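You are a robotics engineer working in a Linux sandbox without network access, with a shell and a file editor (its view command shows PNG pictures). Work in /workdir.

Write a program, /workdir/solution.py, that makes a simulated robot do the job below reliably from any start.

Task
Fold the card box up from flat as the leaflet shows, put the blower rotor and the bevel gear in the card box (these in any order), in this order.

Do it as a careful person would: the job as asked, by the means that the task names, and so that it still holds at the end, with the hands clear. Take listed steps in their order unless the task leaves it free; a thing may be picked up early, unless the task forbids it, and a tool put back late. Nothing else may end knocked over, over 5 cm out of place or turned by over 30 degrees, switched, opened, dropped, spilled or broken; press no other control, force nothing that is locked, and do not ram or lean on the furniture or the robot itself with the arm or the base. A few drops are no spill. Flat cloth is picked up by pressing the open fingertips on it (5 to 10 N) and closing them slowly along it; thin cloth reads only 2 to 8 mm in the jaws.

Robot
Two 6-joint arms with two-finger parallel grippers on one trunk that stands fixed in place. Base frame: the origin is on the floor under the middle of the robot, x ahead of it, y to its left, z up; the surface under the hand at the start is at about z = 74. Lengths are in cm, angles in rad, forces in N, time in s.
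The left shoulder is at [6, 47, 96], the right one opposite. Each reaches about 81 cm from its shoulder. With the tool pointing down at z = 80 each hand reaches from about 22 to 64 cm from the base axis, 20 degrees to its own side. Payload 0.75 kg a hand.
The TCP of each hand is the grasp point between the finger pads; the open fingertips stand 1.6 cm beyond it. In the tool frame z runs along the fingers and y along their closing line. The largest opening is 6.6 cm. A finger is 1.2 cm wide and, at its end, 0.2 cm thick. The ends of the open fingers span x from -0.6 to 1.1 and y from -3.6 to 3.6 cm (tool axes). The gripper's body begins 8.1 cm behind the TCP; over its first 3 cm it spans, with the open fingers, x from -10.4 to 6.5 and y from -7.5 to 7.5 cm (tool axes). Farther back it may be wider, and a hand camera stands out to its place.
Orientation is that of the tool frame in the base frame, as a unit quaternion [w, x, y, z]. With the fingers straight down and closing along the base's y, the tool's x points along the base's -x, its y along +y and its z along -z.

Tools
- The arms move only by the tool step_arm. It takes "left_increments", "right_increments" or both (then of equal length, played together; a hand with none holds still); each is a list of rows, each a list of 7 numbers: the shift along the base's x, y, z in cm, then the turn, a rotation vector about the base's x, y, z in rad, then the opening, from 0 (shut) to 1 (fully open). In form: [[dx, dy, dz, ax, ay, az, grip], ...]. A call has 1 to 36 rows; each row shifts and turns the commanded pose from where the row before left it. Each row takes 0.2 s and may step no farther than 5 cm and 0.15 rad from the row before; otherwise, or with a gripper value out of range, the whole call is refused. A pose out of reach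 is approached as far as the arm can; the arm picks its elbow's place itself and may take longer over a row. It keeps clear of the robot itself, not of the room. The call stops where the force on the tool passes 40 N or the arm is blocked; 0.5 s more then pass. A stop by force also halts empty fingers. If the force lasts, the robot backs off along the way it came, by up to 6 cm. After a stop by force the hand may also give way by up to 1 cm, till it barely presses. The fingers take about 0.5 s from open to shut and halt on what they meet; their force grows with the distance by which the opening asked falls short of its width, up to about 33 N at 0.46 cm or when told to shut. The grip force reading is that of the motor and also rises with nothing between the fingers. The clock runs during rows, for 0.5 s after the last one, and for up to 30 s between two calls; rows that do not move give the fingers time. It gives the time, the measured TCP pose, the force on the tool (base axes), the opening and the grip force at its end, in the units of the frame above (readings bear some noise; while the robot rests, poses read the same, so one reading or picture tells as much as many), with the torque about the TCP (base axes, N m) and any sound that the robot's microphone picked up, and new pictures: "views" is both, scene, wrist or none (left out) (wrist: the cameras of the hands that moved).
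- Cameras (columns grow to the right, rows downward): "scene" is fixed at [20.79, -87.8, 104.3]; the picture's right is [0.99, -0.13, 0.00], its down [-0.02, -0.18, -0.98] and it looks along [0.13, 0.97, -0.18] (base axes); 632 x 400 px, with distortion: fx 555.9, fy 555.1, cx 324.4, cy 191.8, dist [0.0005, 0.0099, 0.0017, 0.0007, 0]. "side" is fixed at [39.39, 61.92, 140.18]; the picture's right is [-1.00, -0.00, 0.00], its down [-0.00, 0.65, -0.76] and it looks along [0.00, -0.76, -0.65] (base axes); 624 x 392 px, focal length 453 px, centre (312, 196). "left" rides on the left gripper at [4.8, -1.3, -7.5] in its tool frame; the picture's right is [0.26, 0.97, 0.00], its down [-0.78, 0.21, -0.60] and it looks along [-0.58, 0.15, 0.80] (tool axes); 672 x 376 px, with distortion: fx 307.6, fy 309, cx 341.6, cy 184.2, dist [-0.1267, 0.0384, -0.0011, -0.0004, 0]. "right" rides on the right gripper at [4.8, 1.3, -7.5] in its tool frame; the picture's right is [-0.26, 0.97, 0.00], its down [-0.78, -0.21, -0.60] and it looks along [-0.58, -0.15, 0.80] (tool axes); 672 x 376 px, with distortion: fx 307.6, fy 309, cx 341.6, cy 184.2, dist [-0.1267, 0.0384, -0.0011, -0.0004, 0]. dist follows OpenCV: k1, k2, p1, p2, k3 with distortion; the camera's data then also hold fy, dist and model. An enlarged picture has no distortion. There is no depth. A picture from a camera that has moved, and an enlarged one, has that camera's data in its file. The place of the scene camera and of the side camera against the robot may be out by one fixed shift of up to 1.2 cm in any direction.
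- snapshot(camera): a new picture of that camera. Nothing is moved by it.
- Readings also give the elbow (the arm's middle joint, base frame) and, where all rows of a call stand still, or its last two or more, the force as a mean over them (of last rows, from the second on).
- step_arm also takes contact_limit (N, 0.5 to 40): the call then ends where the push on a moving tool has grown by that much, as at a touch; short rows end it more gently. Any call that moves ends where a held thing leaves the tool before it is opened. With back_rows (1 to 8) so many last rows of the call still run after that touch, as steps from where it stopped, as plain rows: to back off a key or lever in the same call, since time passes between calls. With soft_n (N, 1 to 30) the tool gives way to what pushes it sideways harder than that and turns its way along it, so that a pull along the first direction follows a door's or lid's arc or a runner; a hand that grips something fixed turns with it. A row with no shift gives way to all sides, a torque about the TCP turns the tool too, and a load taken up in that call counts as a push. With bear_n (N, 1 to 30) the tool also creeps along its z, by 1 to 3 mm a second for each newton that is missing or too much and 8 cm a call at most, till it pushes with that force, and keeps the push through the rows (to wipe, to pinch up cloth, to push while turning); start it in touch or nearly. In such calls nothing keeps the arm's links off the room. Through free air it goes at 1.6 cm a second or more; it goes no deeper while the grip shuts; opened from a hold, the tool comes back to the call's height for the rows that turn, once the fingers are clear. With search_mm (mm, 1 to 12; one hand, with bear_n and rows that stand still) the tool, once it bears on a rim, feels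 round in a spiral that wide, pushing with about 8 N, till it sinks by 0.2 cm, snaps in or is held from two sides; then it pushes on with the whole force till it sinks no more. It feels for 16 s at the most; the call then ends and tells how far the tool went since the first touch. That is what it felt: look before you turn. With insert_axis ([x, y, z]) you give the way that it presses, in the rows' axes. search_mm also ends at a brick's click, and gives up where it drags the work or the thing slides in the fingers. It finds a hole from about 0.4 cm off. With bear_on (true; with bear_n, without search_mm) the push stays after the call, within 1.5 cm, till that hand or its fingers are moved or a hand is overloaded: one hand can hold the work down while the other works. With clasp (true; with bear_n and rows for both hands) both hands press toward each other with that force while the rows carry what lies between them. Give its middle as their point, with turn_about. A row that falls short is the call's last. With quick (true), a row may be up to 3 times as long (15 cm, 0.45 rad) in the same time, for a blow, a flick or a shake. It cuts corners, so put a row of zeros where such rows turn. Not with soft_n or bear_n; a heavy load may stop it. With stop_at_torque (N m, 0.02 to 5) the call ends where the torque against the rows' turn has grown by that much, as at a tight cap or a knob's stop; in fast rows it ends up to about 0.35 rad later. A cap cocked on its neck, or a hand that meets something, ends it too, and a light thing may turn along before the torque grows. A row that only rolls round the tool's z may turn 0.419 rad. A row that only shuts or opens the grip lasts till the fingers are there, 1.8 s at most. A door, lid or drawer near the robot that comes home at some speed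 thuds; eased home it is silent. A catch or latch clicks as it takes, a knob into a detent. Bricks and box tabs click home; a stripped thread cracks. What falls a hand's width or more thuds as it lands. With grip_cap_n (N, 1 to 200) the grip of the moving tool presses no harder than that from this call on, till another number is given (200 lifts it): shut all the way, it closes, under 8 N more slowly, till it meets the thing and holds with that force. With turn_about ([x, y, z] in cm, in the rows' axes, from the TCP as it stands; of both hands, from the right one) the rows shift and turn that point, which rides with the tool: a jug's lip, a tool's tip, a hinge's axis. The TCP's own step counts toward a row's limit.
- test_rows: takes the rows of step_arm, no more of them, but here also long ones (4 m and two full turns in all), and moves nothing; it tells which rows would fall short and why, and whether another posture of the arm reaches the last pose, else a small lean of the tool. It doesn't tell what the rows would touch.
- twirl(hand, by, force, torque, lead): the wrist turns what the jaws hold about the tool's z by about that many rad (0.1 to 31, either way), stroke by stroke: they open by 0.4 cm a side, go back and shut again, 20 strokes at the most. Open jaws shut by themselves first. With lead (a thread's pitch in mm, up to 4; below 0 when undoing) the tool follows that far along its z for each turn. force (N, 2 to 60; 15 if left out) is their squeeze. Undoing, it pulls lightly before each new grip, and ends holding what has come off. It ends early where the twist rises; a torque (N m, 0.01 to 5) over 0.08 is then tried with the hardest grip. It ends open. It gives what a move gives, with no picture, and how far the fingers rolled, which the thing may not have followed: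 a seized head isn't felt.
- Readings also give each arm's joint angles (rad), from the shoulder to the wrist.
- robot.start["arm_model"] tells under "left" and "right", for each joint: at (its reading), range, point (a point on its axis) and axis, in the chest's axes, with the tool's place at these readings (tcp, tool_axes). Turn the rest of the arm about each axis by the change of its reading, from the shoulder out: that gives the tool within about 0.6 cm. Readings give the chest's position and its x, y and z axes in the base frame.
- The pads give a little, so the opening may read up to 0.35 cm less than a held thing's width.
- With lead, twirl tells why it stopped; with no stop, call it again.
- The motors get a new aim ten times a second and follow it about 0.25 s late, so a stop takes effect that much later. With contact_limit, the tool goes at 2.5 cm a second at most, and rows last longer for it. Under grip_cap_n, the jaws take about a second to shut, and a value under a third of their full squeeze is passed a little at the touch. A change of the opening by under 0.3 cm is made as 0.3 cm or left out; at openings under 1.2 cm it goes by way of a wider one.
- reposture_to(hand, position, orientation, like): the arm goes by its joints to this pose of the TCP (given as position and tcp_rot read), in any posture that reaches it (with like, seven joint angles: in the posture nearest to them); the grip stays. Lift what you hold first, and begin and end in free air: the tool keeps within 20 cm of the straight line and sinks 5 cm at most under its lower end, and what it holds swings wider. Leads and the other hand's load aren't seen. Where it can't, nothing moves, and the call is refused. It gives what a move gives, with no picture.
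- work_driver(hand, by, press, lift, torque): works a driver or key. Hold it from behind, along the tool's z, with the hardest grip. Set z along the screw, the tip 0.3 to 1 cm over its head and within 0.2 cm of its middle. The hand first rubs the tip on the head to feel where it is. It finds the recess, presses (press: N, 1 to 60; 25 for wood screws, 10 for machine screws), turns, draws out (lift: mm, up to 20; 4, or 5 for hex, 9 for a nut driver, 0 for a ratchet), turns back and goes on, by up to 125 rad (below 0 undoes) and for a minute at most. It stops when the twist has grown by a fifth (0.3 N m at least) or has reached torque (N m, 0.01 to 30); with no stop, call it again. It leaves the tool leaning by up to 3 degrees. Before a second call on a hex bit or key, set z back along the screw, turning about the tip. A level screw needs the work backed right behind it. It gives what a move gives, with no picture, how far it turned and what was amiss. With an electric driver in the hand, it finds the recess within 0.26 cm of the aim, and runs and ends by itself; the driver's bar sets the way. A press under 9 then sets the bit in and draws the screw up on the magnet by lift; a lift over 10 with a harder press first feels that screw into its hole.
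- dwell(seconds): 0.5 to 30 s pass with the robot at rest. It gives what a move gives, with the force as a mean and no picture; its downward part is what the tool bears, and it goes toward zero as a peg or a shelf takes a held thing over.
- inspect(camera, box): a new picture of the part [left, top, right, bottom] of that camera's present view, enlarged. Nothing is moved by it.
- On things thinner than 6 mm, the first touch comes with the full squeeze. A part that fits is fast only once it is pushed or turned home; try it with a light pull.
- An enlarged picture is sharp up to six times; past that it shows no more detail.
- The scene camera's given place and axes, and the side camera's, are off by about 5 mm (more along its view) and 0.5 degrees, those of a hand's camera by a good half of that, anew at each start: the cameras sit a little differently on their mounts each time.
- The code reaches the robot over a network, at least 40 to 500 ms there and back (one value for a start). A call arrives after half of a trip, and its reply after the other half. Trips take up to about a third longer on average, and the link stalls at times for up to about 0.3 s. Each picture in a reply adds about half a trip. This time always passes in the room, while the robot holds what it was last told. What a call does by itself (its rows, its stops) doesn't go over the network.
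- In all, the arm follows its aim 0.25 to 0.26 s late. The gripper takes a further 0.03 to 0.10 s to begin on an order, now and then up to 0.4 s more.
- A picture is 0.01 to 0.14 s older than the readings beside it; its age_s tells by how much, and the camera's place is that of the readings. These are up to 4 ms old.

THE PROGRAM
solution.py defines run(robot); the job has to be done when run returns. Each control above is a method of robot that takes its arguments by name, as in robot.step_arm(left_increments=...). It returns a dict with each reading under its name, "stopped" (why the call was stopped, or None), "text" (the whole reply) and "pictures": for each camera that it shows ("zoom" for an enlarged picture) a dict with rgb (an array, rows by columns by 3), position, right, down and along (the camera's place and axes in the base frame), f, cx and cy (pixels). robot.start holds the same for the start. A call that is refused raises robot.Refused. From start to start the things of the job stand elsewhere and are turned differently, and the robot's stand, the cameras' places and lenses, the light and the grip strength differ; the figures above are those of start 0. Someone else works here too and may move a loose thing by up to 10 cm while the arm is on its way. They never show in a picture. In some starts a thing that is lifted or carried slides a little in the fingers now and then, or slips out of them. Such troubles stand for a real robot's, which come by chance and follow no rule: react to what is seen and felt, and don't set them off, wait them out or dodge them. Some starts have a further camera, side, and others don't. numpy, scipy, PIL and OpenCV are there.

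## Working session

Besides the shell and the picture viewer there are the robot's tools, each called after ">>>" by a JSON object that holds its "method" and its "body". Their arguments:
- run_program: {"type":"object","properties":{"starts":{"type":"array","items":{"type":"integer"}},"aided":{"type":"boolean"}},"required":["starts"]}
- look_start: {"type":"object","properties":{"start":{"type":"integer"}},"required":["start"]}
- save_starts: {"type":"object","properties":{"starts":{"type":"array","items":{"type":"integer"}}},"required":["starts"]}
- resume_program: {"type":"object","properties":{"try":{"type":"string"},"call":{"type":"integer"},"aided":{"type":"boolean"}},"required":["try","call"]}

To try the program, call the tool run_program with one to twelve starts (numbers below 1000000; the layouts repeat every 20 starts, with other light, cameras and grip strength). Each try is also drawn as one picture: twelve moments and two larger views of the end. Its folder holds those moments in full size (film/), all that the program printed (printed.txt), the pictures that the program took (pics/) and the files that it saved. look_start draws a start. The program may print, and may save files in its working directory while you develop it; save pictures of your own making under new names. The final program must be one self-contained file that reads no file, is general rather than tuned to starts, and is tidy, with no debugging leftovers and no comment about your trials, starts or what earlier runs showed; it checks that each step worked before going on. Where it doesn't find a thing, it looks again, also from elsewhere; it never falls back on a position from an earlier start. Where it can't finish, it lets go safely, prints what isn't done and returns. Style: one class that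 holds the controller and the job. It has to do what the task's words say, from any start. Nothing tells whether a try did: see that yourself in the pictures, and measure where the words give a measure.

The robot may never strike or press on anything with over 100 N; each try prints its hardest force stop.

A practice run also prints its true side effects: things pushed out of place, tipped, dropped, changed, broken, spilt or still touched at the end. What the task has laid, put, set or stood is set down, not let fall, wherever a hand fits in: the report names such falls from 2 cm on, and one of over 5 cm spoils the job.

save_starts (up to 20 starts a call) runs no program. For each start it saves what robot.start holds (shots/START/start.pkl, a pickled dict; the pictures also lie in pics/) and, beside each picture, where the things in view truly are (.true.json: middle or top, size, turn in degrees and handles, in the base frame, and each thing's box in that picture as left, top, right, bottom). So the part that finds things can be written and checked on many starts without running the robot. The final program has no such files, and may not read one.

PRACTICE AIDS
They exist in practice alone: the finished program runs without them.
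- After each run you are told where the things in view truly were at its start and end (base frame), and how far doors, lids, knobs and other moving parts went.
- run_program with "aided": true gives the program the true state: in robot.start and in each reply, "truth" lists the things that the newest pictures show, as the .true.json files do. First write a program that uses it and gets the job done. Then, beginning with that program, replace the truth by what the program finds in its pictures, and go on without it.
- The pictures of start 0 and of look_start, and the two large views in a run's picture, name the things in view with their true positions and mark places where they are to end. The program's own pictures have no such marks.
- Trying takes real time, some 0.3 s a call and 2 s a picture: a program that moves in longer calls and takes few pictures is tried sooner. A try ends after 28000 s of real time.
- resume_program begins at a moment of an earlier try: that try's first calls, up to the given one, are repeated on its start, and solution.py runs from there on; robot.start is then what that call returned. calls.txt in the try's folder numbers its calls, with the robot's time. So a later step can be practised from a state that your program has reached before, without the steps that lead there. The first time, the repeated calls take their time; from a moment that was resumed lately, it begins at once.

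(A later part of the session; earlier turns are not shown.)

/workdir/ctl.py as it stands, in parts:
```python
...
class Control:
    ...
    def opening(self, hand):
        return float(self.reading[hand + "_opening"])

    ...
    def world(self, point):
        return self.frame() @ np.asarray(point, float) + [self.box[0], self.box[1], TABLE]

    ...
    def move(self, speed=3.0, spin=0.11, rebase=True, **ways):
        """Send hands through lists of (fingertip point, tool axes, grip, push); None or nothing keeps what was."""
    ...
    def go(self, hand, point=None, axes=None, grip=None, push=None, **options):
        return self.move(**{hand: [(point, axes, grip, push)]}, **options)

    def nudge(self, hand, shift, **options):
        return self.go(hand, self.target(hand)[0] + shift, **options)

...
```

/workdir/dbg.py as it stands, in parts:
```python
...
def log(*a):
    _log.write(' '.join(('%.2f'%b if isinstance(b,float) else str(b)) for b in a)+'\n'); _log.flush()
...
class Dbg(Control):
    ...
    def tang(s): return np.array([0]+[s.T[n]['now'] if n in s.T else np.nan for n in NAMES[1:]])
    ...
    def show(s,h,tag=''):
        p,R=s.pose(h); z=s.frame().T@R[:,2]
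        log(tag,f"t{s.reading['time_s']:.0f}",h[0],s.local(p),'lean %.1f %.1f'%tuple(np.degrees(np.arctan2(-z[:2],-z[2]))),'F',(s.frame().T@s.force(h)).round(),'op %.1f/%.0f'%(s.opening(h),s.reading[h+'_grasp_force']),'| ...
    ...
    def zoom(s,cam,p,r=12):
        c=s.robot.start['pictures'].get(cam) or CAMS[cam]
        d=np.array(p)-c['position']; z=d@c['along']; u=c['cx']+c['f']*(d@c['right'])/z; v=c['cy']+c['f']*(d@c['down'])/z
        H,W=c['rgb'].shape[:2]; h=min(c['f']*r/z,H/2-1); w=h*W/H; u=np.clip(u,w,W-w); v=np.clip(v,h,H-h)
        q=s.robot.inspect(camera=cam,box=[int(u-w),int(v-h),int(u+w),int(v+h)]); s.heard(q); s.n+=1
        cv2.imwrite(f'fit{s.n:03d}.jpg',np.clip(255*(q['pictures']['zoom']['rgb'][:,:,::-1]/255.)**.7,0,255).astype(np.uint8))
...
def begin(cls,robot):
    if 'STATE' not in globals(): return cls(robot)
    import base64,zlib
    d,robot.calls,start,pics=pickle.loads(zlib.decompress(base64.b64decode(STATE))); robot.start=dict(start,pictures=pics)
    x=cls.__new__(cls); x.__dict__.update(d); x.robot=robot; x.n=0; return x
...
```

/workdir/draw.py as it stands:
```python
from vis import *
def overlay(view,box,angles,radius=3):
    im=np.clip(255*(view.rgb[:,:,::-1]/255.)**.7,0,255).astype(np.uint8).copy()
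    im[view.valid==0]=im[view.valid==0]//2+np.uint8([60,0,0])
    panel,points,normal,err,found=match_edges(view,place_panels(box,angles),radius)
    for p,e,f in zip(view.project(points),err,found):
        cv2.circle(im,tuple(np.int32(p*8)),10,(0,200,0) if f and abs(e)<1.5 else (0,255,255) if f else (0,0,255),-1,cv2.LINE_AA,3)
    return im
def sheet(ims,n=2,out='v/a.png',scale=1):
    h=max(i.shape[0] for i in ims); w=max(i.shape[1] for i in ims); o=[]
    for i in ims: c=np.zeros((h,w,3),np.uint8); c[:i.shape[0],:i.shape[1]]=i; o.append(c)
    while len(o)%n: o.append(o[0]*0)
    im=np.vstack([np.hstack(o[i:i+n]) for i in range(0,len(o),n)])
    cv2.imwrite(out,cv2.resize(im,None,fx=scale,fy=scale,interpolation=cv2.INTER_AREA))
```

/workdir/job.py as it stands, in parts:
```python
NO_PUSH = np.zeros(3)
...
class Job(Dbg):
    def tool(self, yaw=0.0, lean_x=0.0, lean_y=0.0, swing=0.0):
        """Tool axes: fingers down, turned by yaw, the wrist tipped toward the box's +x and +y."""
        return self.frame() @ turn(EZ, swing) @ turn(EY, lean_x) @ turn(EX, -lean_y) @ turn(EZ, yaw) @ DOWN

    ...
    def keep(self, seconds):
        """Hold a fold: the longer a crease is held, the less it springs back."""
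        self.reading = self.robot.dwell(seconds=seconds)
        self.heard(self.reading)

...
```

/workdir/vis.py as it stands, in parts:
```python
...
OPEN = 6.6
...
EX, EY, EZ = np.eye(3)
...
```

```bash
cd /workdir && cat vis.py dbg.py mk.sh last.sh e28.py e33.py
```

```text
import copy
import itertools
import math
import re

import cv2
import numpy as np
from scipy.ndimage import map_coordinates
from scipy.spatial.transform import Rotation

TABLE = 74.0
HALF_CARD = 0.15
TIP = np.array([0.37, 0.0, 1.6])
OPEN = 6.6
HANDS = ("left", "right")
EX, EY, EZ = np.eye(3)


def turn(axis, degrees):
    return Rotation.from_rotvec(np.multiply(axis, math.radians(degrees))).as_matrix()


def rotvec(matrix):
    return Rotation.from_matrix(matrix).as_rotvec()


def from_rotvec(vector):
    return Rotation.from_rotvec(vector).as_matrix()


def from_quaternion(q):
    return Rotation.from_quat([q[1], q[2], q[3], q[0]]).as_matrix()


def unit(v):
    v = np.asarray(v, float)
    return v / np.maximum(np.linalg.norm(v, axis=-1, keepdims=True), 1e-9)


# ---- The blank. Its frame: x across, y along, z up from the table. ----

def wall(side):
    return 1 + (side > 0)


def ear(side, end):
    return 3 + 2 * (side > 0) + (end > 0)


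def outer(end):
    return 7 + 3 * (end > 0)


def build_panels():
    """Each panel: parent, hinge point, hinge axis, convex outline, which edges are cut."""
    panels = [None] * 13

    def add(index, parent, pivot, axis, outline, cut, sx=1, sy=1):
        points = np.array([(x * sx, y * sy, HALF_CARD) for x, y in outline])
        panels[index] = (parent, np.array([*pivot, HALF_CARD]), np.array(axis, float), points, cut)

    add(0, -1, (0, 0), EZ, [(-6.65, -10.8), (6.65, -10.8), (6.65, 10.8), (-6.65, 10.8)], ())
    for s in (-1, 1):
        add(wall(s), 0, (6.65 * s, 0), -s * EY, [(6.65, -10.5), (12.9, -10.5), (12.9, 10.5), (6.65, 10.5)], (1,), s)
        for e in (-1, 1):
            outline = [(6.95, 10.5), (12.72, 10.5), (12.45, 14.2), (11.15, 16.63), (7.3, 16.63), (6.95, 16.3)]
            add(ear(s, e), wall(s), (0, 10.5 * e), e * EX, outline, (1, 2, 3, 4, 5), s, e)
        strips = ((10.8, 17.1, 6.73, 6.73), (17.1, 17.8, 6.33, 6.3), (17.8, 23.77, 6.3, 6.02))
        for k, (near, far, w0, w1) in enumerate(strips):
            add(outer(s) + k, outer(s) + k - 1 if k else 0, (0, near * s), s * EX,
                [(-w0, near), (w0, near), (w1, far), (-w1, far)], (1, 2, 3) if k == 2 else (1, 3), 1, s)
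    return panels


PANELS = build_panels()
SLOTS = [np.array([3.47 * s, 10.155 * e]) for s in (-1, 1) for e in (-1, 1)]
SLOT_HALF = np.array([1.39, 0.225])


def build_outline():
    """Bounding planes of every panel, and points spread along all their edges."""
    planes, rim = [], []
    for index, (_, _, _, points, cut) in enumerate(PANELS):
        rows = [(*EZ, 2 * HALF_CARD, 1), (*-EZ, 0, 1)]
        for k, (a, b) in enumerate(zip(points, np.roll(points, -1, 0))):
            along = unit(b - a)
            out = np.cross(along, EZ)
            out *= np.sign(out @ (a - points.mean(0)))
            rows.append((*out, out @ a + (0 if k in cut else 0.1), 2 if k in cut else 1))
            count = int(np.linalg.norm(b - a) / 0.55)
            for t in (np.arange(count) + 0.5) / max(count, 1):
                p = a + (b - a) * t
                if not (abs(p[1]) > 23.7 and 1.9 < abs(p[0]) < 5):
                    rim += [(index, *(p + face * HALF_CARD * EZ), *along) for face in (-1, 1)]
        planes.append(np.array(rows))
    for slot in SLOTS:
        for s in (-1, 1):
            rim += [(0, slot[0] + x, slot[1] + s * SLOT_HALF[1], 2 * HALF_CARD, *EX) for x in (-0.9, -0.3, 0.3, 0.9)]
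            rim.append((0, slot[0] + s * SLOT_HALF[0], slot[1], 2 * HALF_CARD, *EY))
    rim = np.array(rim)
    return planes, rim[:, 0].astype(int), rim[:, 1:4], rim[:, 4:]


PLANES, RIM_PANEL, RIM_POINT, RIM_ALONG = build_outline()
CARRIES = np.eye(13, dtype=bool)
for _child in range(1, 13):
    CARRIES[:, _child] |= CARRIES[:, PANELS[_child][0]]


def place_panels(box, angles):
    """Rotation and shift of each panel for a box pose (x, y, heading) and hinge angles, in degrees."""
    rotations, shifts = [turn(EZ, box[2])], [np.array([box[0], box[1], TABLE])]
    for (parent, pivot, axis, _, _), angle in zip(PANELS[1:], angles[1:]):
        r = turn(axis, angle)
        shifts.append(shifts[parent] + rotations[parent] @ (pivot - r @ pivot))
        rotations.append(rotations[parent] @ r)
    return np.array(rotations), np.array(shifts)


def cast(placed, eye, rays):
    """What each ray meets first (0 nothing, 1 a card face, 2 a cut edge), how far along it, and on which panel."""
    label, depth, panel = np.zeros(len(rays), int), np.full(len(rays), np.inf), np.full(len(rays), -1)
    for index, (r, t, planes) in enumerate(zip(*placed, PLANES)):
        start, way = (eye - t) @ r, rays @ r
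        slope = way @ planes[:, :3].T
        reach = (planes[:, 3] - planes[:, :3] @ start) / np.where(abs(slope) < 1e-9, 1e-9, slope)
        entries = np.where(slope < 0, reach, -np.inf)
        enter, leave = entries.max(1), np.where(slope >= 0, reach, np.inf).min(1)
        hit = (enter < leave) & (enter > 0) & (enter < depth)
        if index == 0:
            spot = (start + way * np.where(hit, enter, 0)[:, None])[:, :2]
            hit &= ~(abs(abs(spot) - SLOTS[-1]) < SLOT_HALF).all(1)
        label[hit], depth[hit], panel[hit] = planes[entries.argmax(1), 4][hit], enter[hit], index
    return label, depth, panel


# ---- Pictures ----

def finger_edges(opening):
    edges = []
    for s in (-1, 1):
        y = s * opening / 2
        edges += [((-0.12, y, 1.6), (0.86, y, 1.6)), ((-0.12, y, 1.6), (-1.27, y + 0.28 * s, -1.9)),
                  ((0.86, y + 0.08 * s, 1.6), (1.49, y + 1.31 * s, -1.4))]
    return np.array(edges)


def sample(image, points):
    return map_coordinates(image, [points[..., 1], points[..., 0]], order=1, mode="nearest")


class View:
    """An undistorted picture with its camera."""

    def __init__(self, picture):
        self.K = np.array([[picture["f"], 0, picture["cx"]],
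                           [0, picture.get("fy", picture["f"]), picture["cy"]], [0, 0, 1.0]])
        rgb = np.ascontiguousarray(picture["rgb"], np.uint8)
        if picture.get("dist") is not None:
            rgb = cv2.undistort(rgb, self.K, np.array(picture["dist"], float))
        self.rgb = cv2.GaussianBlur(rgb.astype(np.float32), (0, 0), 0.7)
        self.eye = np.array(picture["position"], float)
        u, _, vt = np.linalg.svd(np.c_[picture["right"], picture["down"], picture["along"]])
        self.axes = u @ vt
        self.pivot, self.hand = self.eye, None
        self.valid = np.zeros(rgb.shape[:2], np.uint8)
        self.valid[2:-2, 2:-2] = 1
        red, green, blue = self.rgb.transpose(2, 0, 1)
        self.warm = np.maximum(red - blue, 0)
        self.tint = (red - blue) / (red + blue + 12)
        self.light = self.rgb.mean(2)
        self.card = (self.tint > 0.19) & (red > 45) & (green > 0.62 * red) & (green < 0.95 * red)
        self.bare = (self.tint < 0.16) & (self.light > 50)

    def project(self, points):
        q = (points - self.eye) @ self.axes @ self.K.T
        return q[..., :2] / np.maximum(q[..., 2:], 1e-3)

    def rays(self, pixels):
        return np.concatenate([pixels, np.ones_like(pixels[..., :1])], -1) @ (self.axes @ np.linalg.inv(self.K)).T

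    def usable(self, pixels):
        u, v = np.round(np.clip(pixels, -1, 1e4)).astype(int).T
        height, width = self.valid.shape
        return self.valid[np.clip(v, 0, height - 1), np.clip(u, 0, width - 1)].T > 0

    def shift(self, offset, rotation):
        r = from_rotvec(rotation)
        self.eye, self.axes = self.pivot + offset + r @ (self.eye - self.pivot), r @ self.axes
        self.pivot = self.pivot + offset

    def mount(self, hand, position, rotation, eye, axes, opening):
        """Put the camera on a hand at this pose, and blank out that hand's fingers."""
        self.eye, self.axes = eye, axes
        for s in (-1, 1):
            corners = [(x, s * (opening / 2 + y), z) for x, y, z in
                       ((-0.2, 0, 1.65), (0.95, 0, 1.65), (0.95, 0.2, 1.65), (-2.2, 0.2, -4.5), (2.25, 0.2, -4.5),
                        (2.25, 2.75, -4.5), (1.6, 1.5, -1.4), (0, 4.5, -4.5), (-2.4, 0.2, -7), (1.5, 0.2, -7), (1, 5, -7))]
            hull = cv2.convexHull(np.int32(np.clip(self.project(np.array(corners)), -5000, 5000)))
            cv2.fillConvexPoly(self.valid, hull, 0)
            cv2.polylines(self.valid, [hull], True, 0, 5)
        self.hand, self.pivot = hand, position + rotation @ TIP
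        self.eye, self.axes = position + rotation @ eye, rotation @ axes


def find_mount(view, eye, axes, opening):
    """The hand camera's true place in the tool frame, from where the fingertips show."""
    light = cv2.GaussianBlur(np.minimum(view.rgb.max(2), 110), (0, 0), 0.7)
    grid = np.array(list(itertools.product(range(-6, 7), repeat=3)))
    for step in (0.12, 0.025):
        eyes = eye + grid * step
        q = (finger_edges(opening) - eyes[:, None, None]) @ axes @ view.K.T
        q = q[..., :2] / q[..., 2:]
        a, b = q[:, :, 0], q[:, :, 1]
        normal = unit((b - a)[..., ::-1] * [1, -1])
        middle = q.reshape(len(eyes), 2, 6, 2).mean(2).repeat(3, 1)
        normal = 1.2 * (normal * np.sign((((a + b) / 2 - middle) * normal).sum(-1, keepdims=True)))[:, :, None]
        points = a[:, :, None] + (b - a)[:, :, None] * np.linspace(0.1, 0.9, 8)[:, None]
        eye = eyes[(sample(light, points + normal) - sample(light, points - normal)).mean((1, 2)).argmax()]
    return eye


def match_edges(view, placed, radius):
    """Pair the model's visible card borders with borders in the picture, up to `radius` pixels away."""
    r, t = placed[0][RIM_PANEL], placed[1][RIM_PANEL]
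    points = np.einsum("nij,nj->ni", r, RIM_POINT) + t
    pixels = view.project(points)
    along = unit(view.project(points + 0.05 * np.einsum("nij,nj->ni", r, RIM_ALONG)) - pixels)
    keep = np.flatnonzero(view.usable(pixels) & ((points - view.eye) @ view.axes[:, 2] > 3))
    points, pixels, along = points[keep], pixels[keep], along[keep]
    normal = along[:, ::-1] * [1, -1]
    seen = cast(placed, view.eye, points - view.eye)[1] > 1 - 0.25 / np.linalg.norm(points - view.eye, axis=1)
    sides = np.array([cast(placed, view.eye, view.rays(pixels + d * normal))[0] == 1 for d in (-2, -0.4, 0.4, 1.1, 2, -1.1)])
    ahead, behind = sides[[2, 3, 4]], sides[[1, 5, 0]]
    forward, backward = behind.all(0) & ~ahead[:2].any(0), ahead.all(0) & ~behind[:2].any(0)
    normal[backward] *= -1
    chosen = seen & (forward | backward)
    if radius > 6:
        chosen &= cast(placed, view.eye, view.rays(pixels + 0.5 * min(radius, 20) * normal))[0] == 0
    keep, points, pixels, along, normal = keep[chosen], points[chosen], pixels[chosen], along[chosen], normal[chosen]
    steps = np.arange(-radius - 3, radius + 3.1, 0.5)
    line = pixels[:, None] + normal[:, None] * steps[:, None]
    warm, tint = (sum(sample(image, line + k * along[:, None]) for k in (-2, 0, 2)) / 3 for image in (view.warm, view.tint))
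    inside, beyond = (warm[:, 2:-10] + warm[:, 4:-8]) / 2, (warm[:, 8:-4] + warm[:, 9:-3]) / 2
    usable = view.usable(line)
    strength = (inside - beyond) / (inside + beyond + 15) * (tint[:, 2:-10] > 0.18) * usable[:, :-12] * usable[:, 12:]
    steps = steps[6:-6]
    slope = (warm[:, 5:-7] - warm[:, 7:-5]) / (inside + beyond + 15)
    score = np.where(strength > 0.12, np.minimum(strength, 0.3) + slope, 0) * np.exp(-0.5 * (steps / radius) ** 2)
    best = score.argmax(1) if len(score) else np.zeros(0, int)
    found = score[np.arange(len(best)), best] > 0
    return RIM_PANEL[keep], points, normal, steps[best], found


def fit_box(views, box, angles, box_sd, angle_sd, view_sd, radii=(16, 10, 6, 4, 3)):
    """Refine box pose, hinge angles and camera poses from the card's borders. The views are shifted in place.

    Returns the pose, the angles, the angles' uncertainty, the share of borders that fit and their number.
    """
    box, angles = np.array(box, float), np.array(angles, float)
    sd = np.concatenate([box_sd, angle_sd[1:], *view_sd]).astype(float)
    moved = np.zeros(len(sd))
    for radius in radii:
        placed = place_panels(box, angles)
        jacobians, errors, expected = [], [], 0
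        for k, view in enumerate(views):
            panel, points, normal, error, found = match_edges(view, placed, radius)
            expected += len(found)
            panel, points, normal, error = panel[found], points[found], normal[found], error[found]
            pixels = view.project(points)
            pull = np.stack([((view.project(points + 0.01 * e) - pixels) * normal).sum(1) / 0.01 for e in np.eye(3)], 1)
            jacobian = np.zeros((len(points), len(sd)))
            jacobian[:, :2] = pull[:, :2]
            for j, (_, pivot, axis, _, _) in enumerate(PANELS):
                lever = points - (placed[0][j] @ pivot + placed[1][j])
                jacobian[:, 2 + j] = np.cross(lever, pull) @ (placed[0][j] @ axis) * CARRIES[j, panel] * math.radians(1)
            jacobian[:, 15 + 6 * k:21 + 6 * k] = -np.c_[pull, np.cross(points - view.pivot, pull) * math.radians(1)]
            jacobians.append(jacobian * sd)
            errors.append(error)
        jacobian, error = np.vstack(jacobians), np.concatenate(errors)
        step = np.zeros(len(sd))
        for scale in (radius, radius / 2, radius / 3.5, radius / 3.5):
            weight = 1 / (1 + ((error - jacobian @ step) / scale) ** 2) ** 2 / (3 + radius / 2)
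            normal_matrix = jacobian.T @ (jacobian * weight[:, None]) + np.eye(len(sd))
            step = np.linalg.solve(normal_matrix, jacobian.T @ (weight * error) - moved)
        moved += step
        change = step * sd
        box += change[:3]
        angles[1:] += change[3:15]
        for k, view in enumerate(views):
            view.shift(change[15 + 6 * k:18 + 6 * k], np.radians(change[18 + 6 * k:21 + 6 * k]))
    good = int((abs(error - jacobian @ step) < 1.5).sum())
    spread = np.sqrt(np.diag(np.linalg.inv(normal_matrix))) * sd
    return box, angles, spread[2:15], good / max(expected, 1), good


def mismatch(view, box, angles):
    """How far the model is from explaining the picture: the share of the outline that is off, and that of uneven shading."""
    height, width = view.valid.shape
    v, u = np.mgrid[2:height:4, 2:width:4].reshape(2, -1)
    rays = view.rays(np.c_[u, v].astype(float))
    ground = view.eye + rays * ((TABLE - view.eye[2]) / np.minimum(rays[:, 2:], -1e-3))
    near = (abs((ground[:, :2] - box[:2]) @ turn(EZ, box[2])[:2, :2]) < [16, 28]).all(1)
    label, _, panel = cast(place_panels(box, angles), view.eye, rays)
    card, bare = (mask[v, u] & (view.valid[v, u] > 0) for mask in (view.card, view.bare))
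    wrong = (card & near & (label == 0)).sum() + (bare & (label == 1)).sum()
    uneven = 0.0
    for index in range(13):
        on = card & (panel == index)
        if on.sum() > 5:
            shade = np.log(view.light[v[on], u[on]])
            uneven += np.minimum(((shade - np.median(shade)) / 0.4) ** 2, 1).sum()
    total = (card & (near | (label > 0))).sum() + 20
    return (wrong + 20) / total, uneven / total


def search_box(views, angles, xs, ys, headings):
    """The box poses of this grid that put the most of the model on card-coloured pixels, best first."""
    rotations, shifts = place_panels((0, 0, 0), angles)
    points = np.einsum("nij,nj->ni", rotations[RIM_PANEL], RIM_POINT) + shifts[RIM_PANEL]
    middles = np.array([r @ panel[3].mean(0) + t for r, t, panel in zip(rotations, shifts, PANELS)])
    points = (points + 0.6 * unit(middles[RIM_PANEL] - points))[::5]
    grid = np.array([(x, y, 0) for x in xs for y in ys])
    found = []
    for heading in headings:
        score = np.zeros(len(grid))
        for view in views:
            worth = (view.card - 1.5 * view.bare) * view.valid
            u, v = np.clip(view.project(grid[:, None] + points @ turn(EZ, heading).T), 0, np.array(worth.shape[::-1]) - 1).astype(int).T
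            score += worth[v, u].sum(0)
        found.append((score.max(), *grid[score.argmax(), :2], heading))
    return np.array(sorted(found, reverse=True))[:, 1:]


import pickle, traceback
np.set_printoptions(precision=2,suppress=True,linewidth=200)
_log=open('log.txt','w')
def log(*a):
    _log.write(' '.join(('%.2f'%b if isinstance(b,float) else str(b)) for b in a)+'\n'); _log.flush()
NAMES=['card box','front wall','back wall','right front ear','left front ear','right back ear','left back ear','right outer wall','right wall top','right inner wall','left outer wall','left wall top','left inner wall']
SHORT='b F B rf lf rb lb Ro Rt Ri Lo Lt Li'.split()
def overlay(view,box,angles,radius=3):
    im=np.clip(255*(view.rgb[:,:,::-1]/255.)**.7,0,255).astype(np.uint8).copy()
    panel,points,normal,err,found=match_edges(view,place_panels(box,angles),radius)
    for p,e,f in zip(view.project(points),err,found):
        cv2.circle(im,tuple(np.int32(p*8)),8,(0,200,0) if f and abs(e)<1.5 else (0,255,255) if f else (0,0,255),-1,cv2.LINE_AA,3)
    return im
class Dbg(Control):
    def __init__(s,robot):
        s.T={}; s.n=0; s.heard(robot.start); Control.__init__(s,robot)
    def heard(s,r):
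        for t in r.get('truth') or []: s.T[t['name'].replace('card box ','')]=t
        odd=[l for l in r['text'].split('\n') if l and not l.startswith(('time_s','left_','right_','chest','left joints','right joints','stops so far')) and 'it has an f' not in l]
        if odd and r is not getattr(getattr(s,'robot',None),'start',r): log('  #',odd)
    def note(s,*w): log(*w)
    def tbox(s): b=s.T['card box']; return np.array([*b['centre'][:2],b['yaw']+90])
    def tang(s): return np.array([0]+[s.T[n]['now'] if n in s.T else np.nan for n in NAMES[1:]])
    def cheat(s,box=True):
        if box: s.box=s.tbox()
        a=s.tang(); s.angles=np.where(np.isnan(a),s.angles,a)
    def ang(s):
        if not s.T: return ''
        return ' '.join(f'{n}{a:.0f}' for n,a in zip(SHORT,s.tang()) if abs(a)>=.5)+f" box{s.tbox()} t{s.T['card box']['tilt']}"
    def show(s,h,tag=''):
        p,R=s.pose(h); z=s.frame().T@R[:,2]
        log(tag,f"t{s.reading['time_s']:.0f}",h[0],s.local(p),'lean %.1f %.1f'%tuple(np.degrees(np.arctan2(-z[:2],-z[2]))),'F',(s.frame().T@s.force(h)).round(),'op %.1f/%.0f'%(s.opening(h),s.reading[h+'_grasp_force']),'|',s.ang())
    def before_fit(s,view,box_sd,angle_sd):
        s.n+=1
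        pickle.dump(dict(K=view.K,eye=view.eye,axes=view.axes,pivot=view.pivot,hand=view.hand,rgb=view.rgb.astype(np.uint8),valid=view.valid,box=s.box,angles=s.angles,box_sd=box_sd,angle_sd=angle_sd,truth=(s.tbox(),s.tang()) if s.T else None),open(f'look{s.n:03d}.pkl','wb'))
    def after_fit(s,view,fits):
        h=view.hand
        log(f' look{s.n}',h[0],' '.join('%.0f+%.0f/%d'%(1000*f[0],1000*f[1],f[2]) for f in fits),'box',s.box,'d',s.offset[h],'w',np.degrees(rotvec(s.twist[h])).round(1),' '.join(f'{n}{a:.0f}' for n,a in zip(SHORT,s.angles) if abs(a)>=.5))
        cv2.imwrite(f'fit{s.n:03d}.jpg',overlay(view,s.box,s.angles))
    def zoom(s,cam,p,r=12):
        c=s.robot.start['pictures'].get(cam) or CAMS[cam]
        d=np.array(p)-c['position']; z=d@c['along']; u=c['cx']+c['f']*(d@c['right'])/z; v=c['cy']+c['f']*(d@c['down'])/z
        H,W=c['rgb'].shape[:2]; h=min(c['f']*r/z,H/2-1); w=h*W/H; u=np.clip(u,w,W-w); v=np.clip(v,h,H-h)
        q=s.robot.inspect(camera=cam,box=[int(u-w),int(v-h),int(u+w),int(v+h)]); s.heard(q); s.n+=1
        cv2.imwrite(f'fit{s.n:03d}.jpg',np.clip(255*(q['pictures']['zoom']['rgb'][:,:,::-1]/255.)**.7,0,255).astype(np.uint8))
    def hz(s,h,box=(150,60,560,290)):
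        q=s.robot.inspect(camera=h,box=list(box)); s.heard(q); s.n+=1
        cv2.imwrite(f'fit{s.n:03d}.jpg',np.clip(255*(q['pictures']['zoom']['rgb'][:,:,::-1]/255.)**.6,0,255).astype(np.uint8))
    def mark(s,name):
        d={k:v for k,v in s.__dict__.items() if k!='robot'}; d['reading']={k:v for k,v in s.reading.items() if k!='pictures'}
        pickle.dump((d,s.robot.calls,{k:v for k,v in s.robot.start.items() if k!='pictures'},{c:{k:(v if k!='rgb' else np.zeros(v.shape[:2]+(0,))) for k,v in p.items()} for c,p in s.robot.start['pictures'].items()}),open(f'state_{name}.pkl','wb')); log('MARK',name,'call',s.robot.calls)
class Counted:
    def __init__(s,robot): s.r=robot; s.calls=0; s.start=robot.start; s.Refused=robot.Refused
    def __getattr__(s,n):
        def f(**k): s.calls+=1; return getattr(s.r,n)(**k)
        return f
def begin(cls,robot):
    if 'STATE' not in globals(): return cls(robot)
    import base64,zlib
    d,robot.calls,start,pics=pickle.loads(zlib.decompress(base64.b64decode(STATE))); robot.start=dict(start,pictures=pics)
    x=cls.__new__(cls); x.__dict__.update(d); x.robot=robot; x.n=0; return x
def run(robot):
    try: run_(Counted(robot))
    except Exception: log(traceback.format_exc()[-700:])
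#!/bin/bash
cd /workdir; cat vis.py ctl.py dbg.py $@ > solution.py
if [ -n "$R" ]; then python3 - >> solution.py <<P
import base64,zlib,glob,sys,pickle
n,name="$R".split(':'); f=glob.glob(f'runs/{int(n):03d}_*/state_{name}.pkl')[0]; b=open(f,'rb').read()
print("\nSTATE=%r"%base64.b64encode(zlib.compress(b))); print(f.split('/')[1],'call',pickle.loads(b)[1],file=sys.stderr)
P
fi
python3 -m py_compile solution.py; date
#!/bin/bash
# last.sh [cols] [scale] [picture numbers...]
cd /workdir; date; d=${D:-$(ls -d runs/* | tail -1)}; echo $d; cat $d/log.txt | cut -c1-220 | tail -${N:-90}
python3 - $d $@ <<'P'
import sys,glob,cv2,numpy as np
from draw import sheet
d=sys.argv[1]; n=int(sys.argv[2]) if len(sys.argv)>2 else 2; sc=float(sys.argv[3]) if len(sys.argv)>3 else 1
fs=sorted(glob.glob(d+'/fit*.jpg'))
if len(sys.argv)>4: fs=[f for f in fs if int(f[-7:-4]) in map(int,sys.argv[4:])]
ims=[cv2.putText(cv2.imread(f),f[-7:-4],(3,20),0,.7,(255,255,0),2) for f in fs[-12:]]
sheet(ims or [np.zeros((9,9,3),np.uint8)],n,scale=sc)
P
def run_(robot):
    x=begin(Job,robot); x.cheat(); CY=17
    x.slide([32,CY,0]); x.mark('a')
    for side in (1,-1):
        x.hold('right',[(0.5*side,-13.5)],grip=1)
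        if side<0: x.withdraw('left'); x.shift('right',[37.5,CY,0])
        x.open_wall(side)
        x.travel('left',x.world([6*side,0,10]),x.target('left')[1],1)
        x.hold('right',[(-1.2*side,-9.2)])
        x.raise_wall(side); x.mark('w%d'%side)
        x.withdraw('left',12)
    L=lambda e:{wall(1):4,wall(-1):4,ear(1,e):5,ear(-1,e):5}
    x.view_end(1,-1,L(1)); x.fold_ear(-1,1); x.view_end(1,1,L(1)); x.fold_ear(1,1); x.mark('e1')
    x.withdraw('right'); x.hold('left',[(0,3)],16,22,grip=1)
    x.view_end(-1,-1,L(-1)); x.fold_ear(-1,-1); x.shift('left',[32,CY,0]); x.view_end(-1,1,L(-1)); x.fold_ear(1,-1); x.mark('e2')
def run_(robot):
    x=begin(Job,robot); CY=17; x.cheat(False); x.ease('left'); x.bear(12,'left')
    x.square_wall('right',1); x.square_wall('right',-1); x.cheat(False); x.withdraw('right')
    x.grasp_wall('left',1); x.mark('f0')
    x.crease_flap(-1,1); x.mark('f1')
    if x.tang()[7]<30: return
    x.withdraw('right',32); x.carry('left',[32,11]); x.mark('f2')
    x.roll_flap(-1); x.mark('r1')
```

```bash
cd /workdir && N=70 ./last.sh 3 0.7; ls runs/063_start10 runs/063_start10/pics | head -60
```

```text
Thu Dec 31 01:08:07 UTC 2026
runs/063_start10
axes right (-90, 0, -18)
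square t344 r [ 3.22 -6.91  3.83] lean 0.7 -17.8 F [10. 13. -3.] op 6.6/0 | F78 B92 rf90 lf83 rb83 lb84 box[31.9 16.4  4. ] t0
square t347 r [ 3.19 -6.92  3.84] lean 0.9 -17.8 F [ 9. 10. -4.] op 6.6/0 | F78 B92 rf90 lf83 rb83 lb84 box[31.9 16.4  4. ] t0
squared t348 r [ 6.29 -7.21  9.29] lean -0.1 -17.8 F [-5. -6.  2.] op 6.6/0 | F78 B86 rf90 lf83 rb83 lb84 box[31.9 16.4  4. ] t0
axes right (-90, 0, -18)
square t352 r [-3.56 -6.94  4.35] lean 0.3 -18.1 F [-7. -8.  2.] op 6.6/0 | F92 B86 rf90 lf83 rb83 lb84 box[31.9 16.4  4. ] t0
square t355 r [-3.55 -6.93  4.34] lean 0.3 -18.1 F [-5. -4.  2.] op 6.6/1 | F92 B86 rf90 lf83 rb83 lb84 box[31.9 16.4  4. ] t0
squared t356 r [-6.08 -7.25  8.73] lean 0.4 -17.9 F [ 5.  8. -2.] op 6.6/0 | F87 B86 rf90 lf83 rb83 lb84 box[31.9 16.4  4. ] t0
axes left (90, 1, 18)
 look1 l 22+169/97 box [31.95 16.69  3.21] d [ 0.    0.   -0.08] w [-1.8 -0.7  3.1] F86 B85 rf90 lf83 rb83 lb84
pinched t365 l [6.81 3.27 3.38] lean 1.0 18.0 F [-5.  3.  4.] op 0.2/32 | F87 B88 rf90 lf83 rb83 lb84 box[32.3 16.4  4. ] t0
MARK f0 call 200
 look2 r 26+111/46 box [32.53 16.07  3.61] d [ 0.    0.   -0.11] w [-0.3  2.8 -2.2] F86 B85 rf90 lf83 rb83 lb84
beside t371 r [  2.85 -22.33   3.  ] lean 0.2 -34.9 F [-0.  1.  3.] op 6.6/0 | F87 B88 rf90 lf83 rb83 lb84 box[32.4 16.3  4. ] t0
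lifted t373 l [6.22 3.96 6.23] lean 1.2 17.7 F [-1.  1. -4.] op 0.2/33 | F87 B76 rf90 lf83 rb83 lb84 box[32.4 16.4  3. ] t12
under t374 r [  3.5  -20.58   2.92] lean -0.6 -34.9 F [-5. -7.  1.] op 6.6/1 | F87 B76 rf90 lf83 rb83 lb84 box[32.5 16.7  4. ] t12
lowered t377 r [  2.93 -17.86   6.84] lean 0.2 -35.1 F [ 0. -1. -4.] op 6.6/0 | F87 B87 rf90 lf83 rb83 lb84 Ro20 Rt10 Ri9 box[32.  16.8  3. ] t0
 t377 l [6.07 4.34 3.39] lean 1.7 17.1 F [-0.  3. 14.] op 0.2/33 | F87 B87 rf90 lf83 rb83 lb84 Ro20 Rt10 Ri9 box[32.  16.8  3. ] t0
   miss [-0.35  0.99  0.19] [-2. -3. -1.] [  2.65 -14.09  10.67] F87 B87 rf90 lf83 rb84 lb84 Ro47 Rt8 Ri8 box[32.  16.8  3. ] t0
   miss [-0.57  1.09  0.67] [-5. -7.  0.] [ 2.43 -9.8  13.2 ] F87 B87 rf90 lf83 rb88 lb84 Ro72 Rt8 Ri7 box[32.  16.7  3. ] t0
   miss [-0.64  0.93  0.63] [ -5. -10.   1.] [ 2.36 -5.19 12.84] F87 B87 rf90 lf83 rb90 lb84 Ro90 Rt14 Ri12 box[32.  16.7  3. ] t0
   miss [-0.66  1.1   0.88] [-6. -9.  3.] [ 2.34 -3.15 11.3 ] F87 B87 rf90 lf83 rb90 lb84 Ro90 Rt42 Ri14 box[32.  16.7  3. ] t0
held t388 r [ 2.37 -3.05 11.17] lean -0.0 -36.3 F [-4. -7.  3.] op 6.6/0 | F87 B87 rf90 lf83 rb90 lb84 Ro90 Rt45 Ri12 box[32.  16.7  3. ] t0
   miss [-0.27  0.43  0.01] [ 7.  8. -2.] [ 2.73 -8.97 12.1 ] F87 B87 rf90 lf83 rb87 lb84 Ro70 Rt27 Ri3 box[32.  16.7  3. ] t0
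   miss [-0.36  0.53 -0.13] [ 4.  4. -3.] [  2.64 -14.14  10.39] F87 B87 rf90 lf83 rb85 lb84 Ro50 Rt24 Ri1 box[32.  16.7  3. ] t0
axes right (-90, 0, -12)
 look6 r 377+270/46 453+276/47 44+304/53 box [32.19 17.44  1.35] d [ 0.    0.   -0.25] w [-0.8  2.6 -2.1] F86 B85 rf90 lf83 rb83 lb84 Ro45 Rt15 Ri15
creased t397 r [  0.82 -14.47  17.3 ] lean 0.3 -11.9 F [-4. -7. -1.] op 6.6/0 | F87 B87 rf90 lf83 rb85 lb84 Ro50 Rt24 Ri1 box[32.1 16.6  3. ] t0
MARK f1 call 219
carried t403 l [6.39 2.96 3.35] lean 0.7 17.6 F [-3.  5.  8.] op 0.2/33 | F87 B88 rf90 lf83 rb85 lb84 Ro49 Rt23 Ri1 box[32.  10.1  3. ] t0
MARK f2 call 221
axes right (0, 0, -3)
 look7 r 93+252/36 box [31.76 11.01  1.68] d [ 0.    0.   -0.09] w [-0.5  2.5 -2.2] F86 B85 rf90 lf83 rb83 lb84 Ro48 Rt14 Ri14
roll (63, 64) t413 r [ -0.54 -13.48   9.87] lean -0.6 -4.4 F [-3. -6.  2.] op 6.6/0 | F87 B88 rf90 lf83 rb89 lb84 Ro84 Rt32 Ri4 box[32.  10.1  3. ] t0
     miss [-0.54  1.    0.14]
roll (78, 88) t414 r [ -0.42 -10.98   7.8 ] lean -0.1 -2.9 F [-5. -8.  2.] op 6.6/0 | F87 B88 rf90 lf83 rb90 lb84 Ro90 Rt58 Ri11 box[32.  10.1  3. ] t0
     miss [-0.42  0.02 -0.09]
roll (86, 104) t416 r [ -0.16 -10.11   5.97] lean 0.0 -2.4 F [-5. -7.  3.] op 6.6/0 | F87 B88 rf90 lf83 rb90 lb84 Ro90 Rt84 Ri10 box[32.  10.1  3. ] t0
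     miss [-0.16 -0.26 -0.18]
roll (87, 124) t417 r [-0.12 -9.89  4.58] lean -0.2 -2.0 F [1. 1. 5.] op 5.3/0 | F87 B88 rf90 lf83 rb90 lb84 Ro88 Rt99 Ri17 box[32.  10.1  3. ] t0
     miss [-0.12 -0.4  -0.05]
roll (87, 144) t419 r [ -0.1  -10.34   3.48] lean 0.1 -1.6 F [0. 2. 5.] op 4.1/1 | F87 B88 rf89 lf83 rb90 lb84 Ro89 Rt98 Ri40 box[32. 10.  4.] t0
     miss [-0.1  -0.59  0.06]
roll (88, 164) t421 r [ -0.04 -10.76   2.62] lean -0.0 -1.5 F [2. 7. 4.] op 2.6/2 | F87 B88 rf90 lf83 rb90 lb84 Ro89 Rt98 Ri63 box[32.   9.9  4. ] t0
     miss [-0.04 -0.61  0.07]
MARK roll-1 call 235
pinch t422 r [ -0.04 -10.73   2.51] lean -0.1 -1.7 F [-4. -7.  7.] op 2.0/25 | F87 B88 rf90 lf83 rb90 lb84 Ro89 Rt96 Ri66 box[31.9  9.8  4. ] t0
shut t423 r [ -0.02 -10.69   2.52] lean -0.2 -1.8 F [-1. -2.  1.] op 2.0/20 | F87 B88 rf90 lf83 rb90 lb84 Ro89 Rt96 Ri66 box[32.   9.8  4. ] t0
shut t426 r [ -0.02 -10.68   2.52] lean -0.2 -1.8 F [-1. -1. -0.] op 2.0/19 | F87 B88 rf90 lf83 rb90 lb84 Ro89 Rt95 Ri67 box[32.   9.8  4. ] t0
off t428 r [-0.15 -9.31  9.84] lean -0.4 -2.8 F [ 0. -0. -3.] op 6.6/0 | F87 B87 rf89 lf83 rb85 lb84 Ro52 Rt56 Ri37 box[31.9  9.9  3. ] t0
MARK r1 call 241
runs/063_start10:
calls.txt
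film
film.png
fit001.jpg
fit002.jpg
fit003.jpg
fit004.jpg
fit005.jpg
fit006.jpg
fit007.jpg
fit008.jpg
fit009.jpg
fit010.jpg
fit011.jpg
fit012.jpg
fit013.jpg
log.txt
look001.pkl
look002.pkl
look006.pkl
look007.pkl
pics
printed.txt
solution.py
state_f0.pkl
state_f1.pkl
state_f2.pkl
state_r1.pkl
state_roll-1.pkl

runs/063_start10/pics:
223_right.json
223_right.png
238_left.json
238_left.png
241_right.json
241_right.png
246_zoom.json
246_zoom.png
248_zoom.json
248_zoom.png
254_zoom.json
254_zoom.png
260_right.json
260_right.png
264_right.json
264_right.png
270_zoom.json
270_zoom.png
272_zoom.json
272_zoom.png
275_zoom.json
275_zoom.png
277_zoom.json
277_zoom.png
281_zoom.json
281_zoom.png
283_zoom.json
283_zoom.png
```

View /workdir/v/a.png

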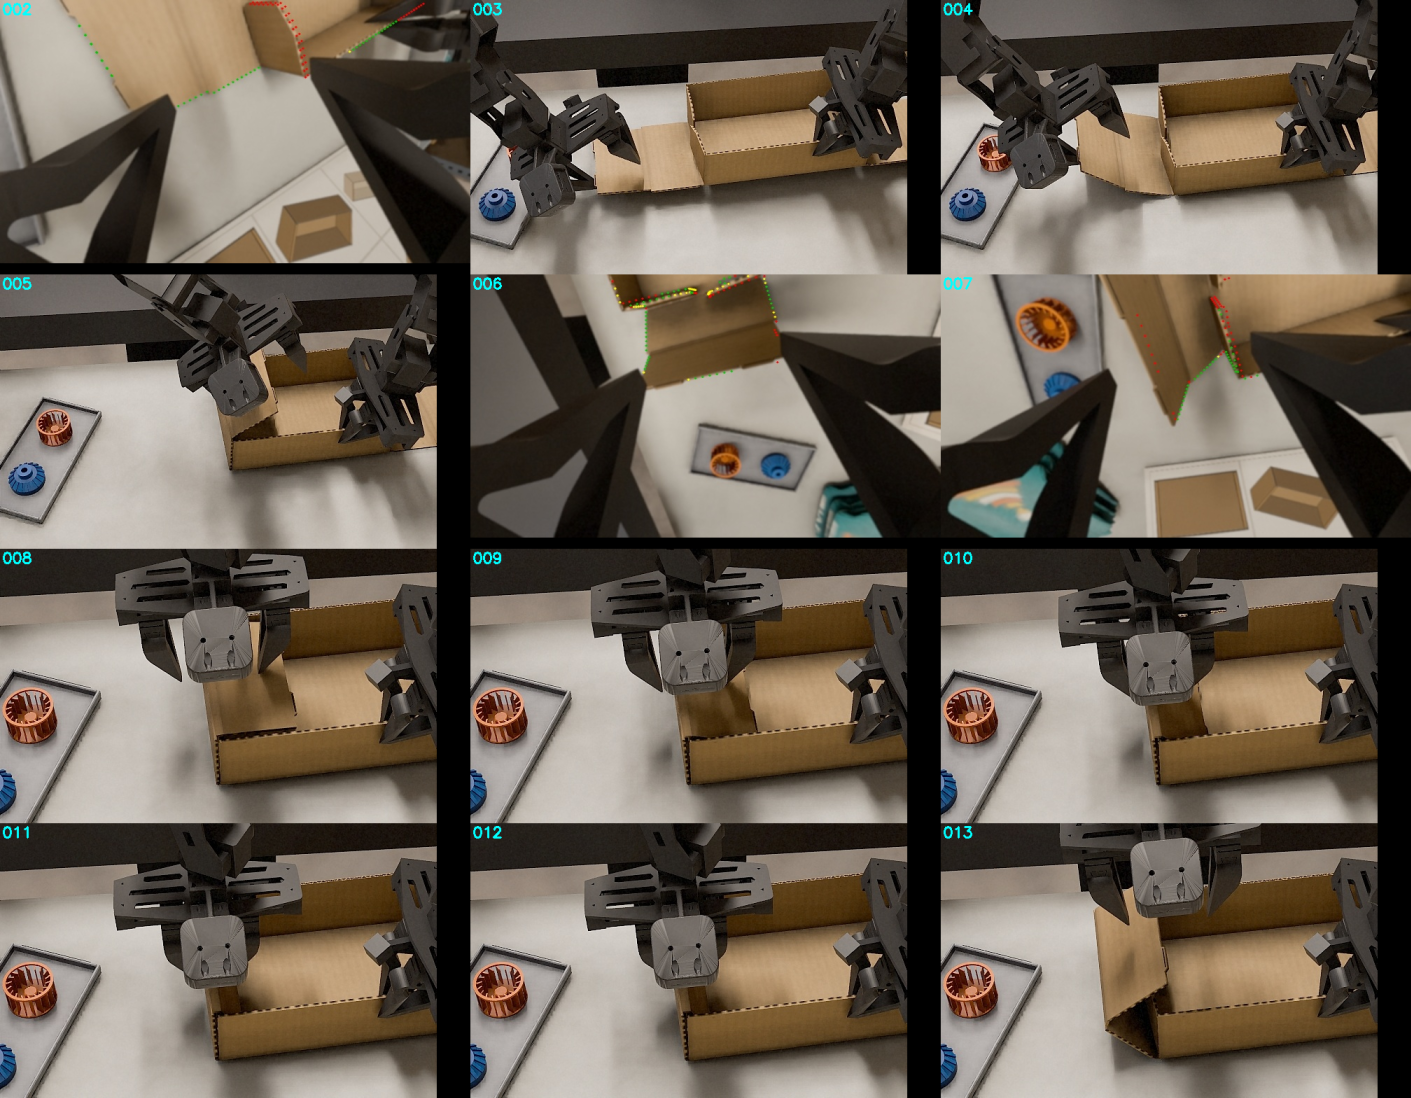

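```bash
cd /workdir && cat > e34.py <<'E'
def run_(robot):
    x=begin(Job,robot); h='right'; end=-1
    ax=x.tool(0,0,-3)
    x.show(h,'start')
    for n in ('right outer wall','right wall top','right inner wall'): log(x.T[n])
    x.go(h,x.world([0,10.2*end,0.9]),ax,3.6/OPEN,NO_PUSH); x.keep(0.5); x.show(h,'low')
    for op in (3.0,2.6,2.2,1.8,0):
        x.move(rebase=False,**{h:[(None,None,op/OPEN),(),()]}); x.show(h,'op%s'%op); log('   ',x.tang()[7:10])
    x.keep(2); x.show(h,'held')
    x.zoom('side', x.world([0, 10 * end, 4]), 12)
    if x.opening(h)>1.2:
        for k in range(3):
            x.nudge(h,0.4*EZ,rebase=False); x.show(h,'up')
        x.zoom('side', x.world([0, 10 * end, 4]), 12)
    x.move(**{h: [(None, None, 0.7), (), (x.world([0, 9.5 * end, 10]),), (None, None, 1)]}); x.show(h, 'off')
    x.zoom('side', x.world([0, 10 * end, 4]), 12)
E
R=63:roll-1 ./mk.sh job.py e34.py
```

```text
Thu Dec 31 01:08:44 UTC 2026063_start10 call 235
```

>>> {"method": "resume_program", "body": {"try": "063_start10", "call": 235, "aided": true}}

```text
start 10: the program ran to its end; ended at 437 s after 11 calls; force stops 0; side effects: om box back is still touched; picture: runs/064_start10/film.png
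truly, at the start (base frame, cm): card box middle [35.0, 14.2, 74.1], turned -90.0 degrees; blower rotor middle [31.6, -16.5, 75.7], turned -112.0 degrees; card box inside top [35.4, 14.2, 74.3], turned -90.0 degrees; bevel gear middle [39.0, -19.6, 75.6], turned -112.0 degrees; card box left back ear middle [44.8, 27.6, 74.1], turned to 0.0 degrees (shut 90.0, open 0.0); card box left outer wall middle [35.1, 28.2, 74.1], turned to 0.0 degrees (shut 90.0, open 0.0); card box left wall top middle [35.1, 31.7, 74.1], turned to 0.0 degrees (shut 90.0, open 0.0); card box back wall middle [44.9, 14.2, 74.1], turned to 0.0 degrees (shut 90.0, open 0.0); card box left inner wall middle [35.1, 35.1, 74.1], turned to 0.0 degrees (shut 90.0, open 0.0); card box right inner wall middle [35.0, -6.7, 74.1], turned to 0.0 degrees (shut 90.0, open 0.0); order tray middle [35.3, -18.0, 74.6], turned -112.0 degrees; card box right wall top middle [35.0, -3.3, 74.1], turned to 0.0 degrees (shut 90.0, open 0.0); card box right outer wall middle [35.0, 0.2, 74.1], turned to 0.0 degrees (shut 90.0, open 0.0); card box left front ear middle [25.4, 27.7, 74.1], turned to 0.0 degrees (shut 90.0, open 0.0); card box right front ear middle [25.3, 0.7, 74.1], turned to 0.0 degrees (shut 90.0, open 0.0); card box right back ear middle [44.7, 0.7, 74.1], turned to 0.0 degrees (shut 90.0, open 0.0)
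truly, at the end (base frame, cm): card box middle [32.2, 10.3, 74.2], turned -87.0 degrees; blower rotor middle [31.6, -16.5, 75.7], turned -112.0 degrees; card box inside top [32.6, 10.4, 74.3], turned -87.0 degrees; bevel gear middle [39.0, -19.6, 75.6], turned -112.0 degrees; card box back wall middle [39.0, 10.7, 77.3], turned to 87.7 degrees (shut 90.0, open 0.0); card box right wall top middle [32.8, -0.2, 80.5], turned to 78.0 degrees (shut 90.0, open 0.0); card box left back ear middle [35.5, 21.3, 77.3], turned to 84.1 degrees (shut 90.0, open 0.0); card box right inner wall middle [32.8, 0.2, 77.5], turned to 101.2 degrees (shut 90.0, open 0.0); card box right outer wall middle [32.8, -0.5, 77.3], turned to 89.7 degrees (shut 90.0, open 0.0); card box right front ear middle [28.9, -0.4, 77.3], turned to 89.6 degrees (shut 90.0, open 0.0); card box right back ear middle [36.5, 0.0, 77.3], turned to 89.6 degrees (shut 90.0, open 0.0); card box left front ear middle [27.9, 21.0, 77.3], turned to 83.2 degrees (shut 90.0, open 0.0); card box left outer wall middle [31.6, 24.3, 74.2], turned to 0.3 degrees (shut 90.0, open 0.0); card box front wall middle [25.4, 10.0, 77.3], turned to 86.7 degrees (shut 90.0, open 0.0); card box left wall top middle [31.4, 27.8, 74.2], turned to 0.0 degrees (shut 90.0, open 0.0); card box left inner wall middle [31.2, 31.2, 74.2], turned to -0.0 degrees (shut 90.0, open 0.0)
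truly, parts that move: card box left back ear turns from 90 (shut) to 0 (open) degrees: 0 at the start, 0 to 84.2 on the way, 84.1 at the end; card box left outer wall turns from 90 (shut) to 0 (open) degrees: 0 at the start, 0 to 0.3 on the way, 0.3 at the end; card box left wall top turns from 90 (shut) to 0 (open) degrees: 0 at the start, 0 to 0 on the way, 0 at the end; card box back wall turns from 90 (shut) to 0 (open) degrees: 0 at the start, 0 to 92 on the way, 87.7 at the end; card box left inner wall turns from 90 (shut) to 0 (open) degrees: 0 at the start, 0 to 0 on the way, -0 at the end; card box right inner wall turns from 90 (shut) to 0 (open) degrees: 0 at the start, 0 to 108.5 on the way, 101.2 at the end; card box right wall top turns from 90 (shut) to 0 (open) degrees: 0 at the start, 0 to 98.7 on the way, 78 at the end; card box right outer wall turns from 90 (shut) to 0 (open) degrees: 0 at the start, 0 to 90.4 on the way, 89.7 at the end
```

```bash
cd /workdir && ./last.sh 3 0.7
```

```text
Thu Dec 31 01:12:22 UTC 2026
runs/064_start10
start t421 r [ -0.04 -10.76   2.62] lean -0.0 -1.5 F [2. 7. 4.] op 2.6/2 | F87 B88 rf90 lf83 rb90 lb84 Ro89 Rt98 Ri63 box[32.   9.9  4. ] t0
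{'name': 'card box right outer wall', 'centre': [32.7, -1.0, 77.3], 'moves': 'turns', 'axis': [-1.0, -0.07, 0.0], 'pivot': [32.7, -0.9, 74.1], 'now': 89.1, 'shut_open': [90.0, 0.0]}
{'name': 'card box right wall top', 'centre': [32.7, -0.7, 80.4], 'moves': 'turns', 'axis': [-1.0, -0.07, 0.0], 'pivot': [32.7, -1.0, 80.4], 'now': 98.4, 'shut_open': [90.0, 0.0]}
{'name': 'card box right inner wall', 'centre': [32.6, 0.7, 77.4], 'handles': [[32.5, 1.5, 75.2]], 'moves': 'turns', 'axis': [-1.0, -0.07, 0.0], 'pivot': [32.7, -0.3, 80.4], 'now': 62.8, 'shut_open': [90.0, 0.0]}
low t424 r [  0.06 -10.47   1.07] lean -0.2 -2.0 F [-2. -3.  3.] op 3.6/0 | F87 B88 rf90 lf83 rb90 lb84 Ro89 Rt98 Ri60 box[32.   9.9  4. ] t0
op3.0 t425 r [  0.09 -10.15   1.05] lean -0.4 -2.8 F [1. 1. 3.] op 3.0/2 | F87 B88 rf90 lf83 rb90 lb84 Ro89 Rt98 Ri60 box[32.   9.9  4. ] t0
    [89. 98. 60.]
op2.6 t427 r [  0.11 -10.26   0.98] lean -0.3 -2.7 F [2. 3. 7.] op 2.5/6 | F87 B88 rf90 lf83 rb90 lb84 Ro89 Rt93 Ri70 box[32. 10.  4.] t0
    [89.1 93.2 69.8]
op2.2 t428 r [  0.11 -10.29   0.98] lean -0.2 -2.7 F [-0. -1.  6.] op 2.4/13 | F87 B88 rf90 lf83 rb90 lb84 Ro89 Rt92 Ri72 box[32. 10.  4.] t0
    [89.  91.6 72. ]
op1.8 t430 r [  0.14 -10.4    0.97] lean -0.1 -2.5 F [-3. -7.  5.] op 2.1/18 | F87 B88 rf90 lf83 rb90 lb84 Ro89 Rt84 Ri83 box[32.1 10.   3. ] t0
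    [89. 84. 83.]
op0 t431 r [  0.22 -10.71   0.91] lean -0.1 -2.1 F [-2. -5.  6.] op 0.8/26 | F87 B88 rf90 lf83 rb90 lb84 Ro90 Rt72 Ri108 box[32.2 10.3  3. ] t0
    [ 89.9  71.7 108.5]
held t434 r [  0.22 -10.71   0.91] lean -0.1 -2.1 F [-2. -5.  6.] op 0.8/26 | F87 B88 rf90 lf83 rb90 lb84 Ro90 Rt72 Ri108 box[32.2 10.3  3. ] t0
off t437 r [-0.04 -9.15  9.87] lean -0.2 -2.6 F [ 0. -0. -3.] op 6.6/0 | F87 B88 rf90 lf83 rb90 lb84 Ro90 Rt78 Ri101 box[32.2 10.3  3. ] t0
```

```bash
cd /workdir && cat > e34.py <<'E'
def run_(robot):
    x=begin(Job,robot); h='right'; end=-1
    ax=x.tool(0,0,-3)
    x.show(h,'start')
    x.go(h,x.world([0,10.2*end,1.2]),ax,3.6/OPEN,NO_PUSH); x.keep(0.5); x.show(h,'low')
    x.move(rebase=False,**{h:[(None,None,0),(),(),()]}); x.show(h,'shut'); log('   ',x.tang()[7:10])
    x.go(h,push=-10*EZ,rebase=False); x.show(h,'down'); log('   ',x.tang()[7:10])
    for cap in (20,12,6,3):
        x.move(rebase=False,grip_cap_n=cap,**{h:[(),(),()]}); x.show(h,'cap%d'%cap); log('   ',x.tang()[7:10])
    x.go(h,push=-16*EZ,rebase=False); x.show(h,'down'); log('   ',x.tang()[7:10])
    x.zoom('side', x.world([0, 10 * end, 4]), 12)
    x.move(**{h: [(None, None, 0.7,NO_PUSH), (), (x.world([0, 9.5 * end, 10]),), (None, None, 1)]},grip_cap_n=200); x.show(h, 'off'); log('   ',x.tang()[7:10])
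    x.zoom('side', x.world([0, 10 * end, 4]), 12)
E
R=63:roll-1 ./mk.sh job.py e34.py
```

```text
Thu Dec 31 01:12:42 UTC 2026063_start10 call 235
```

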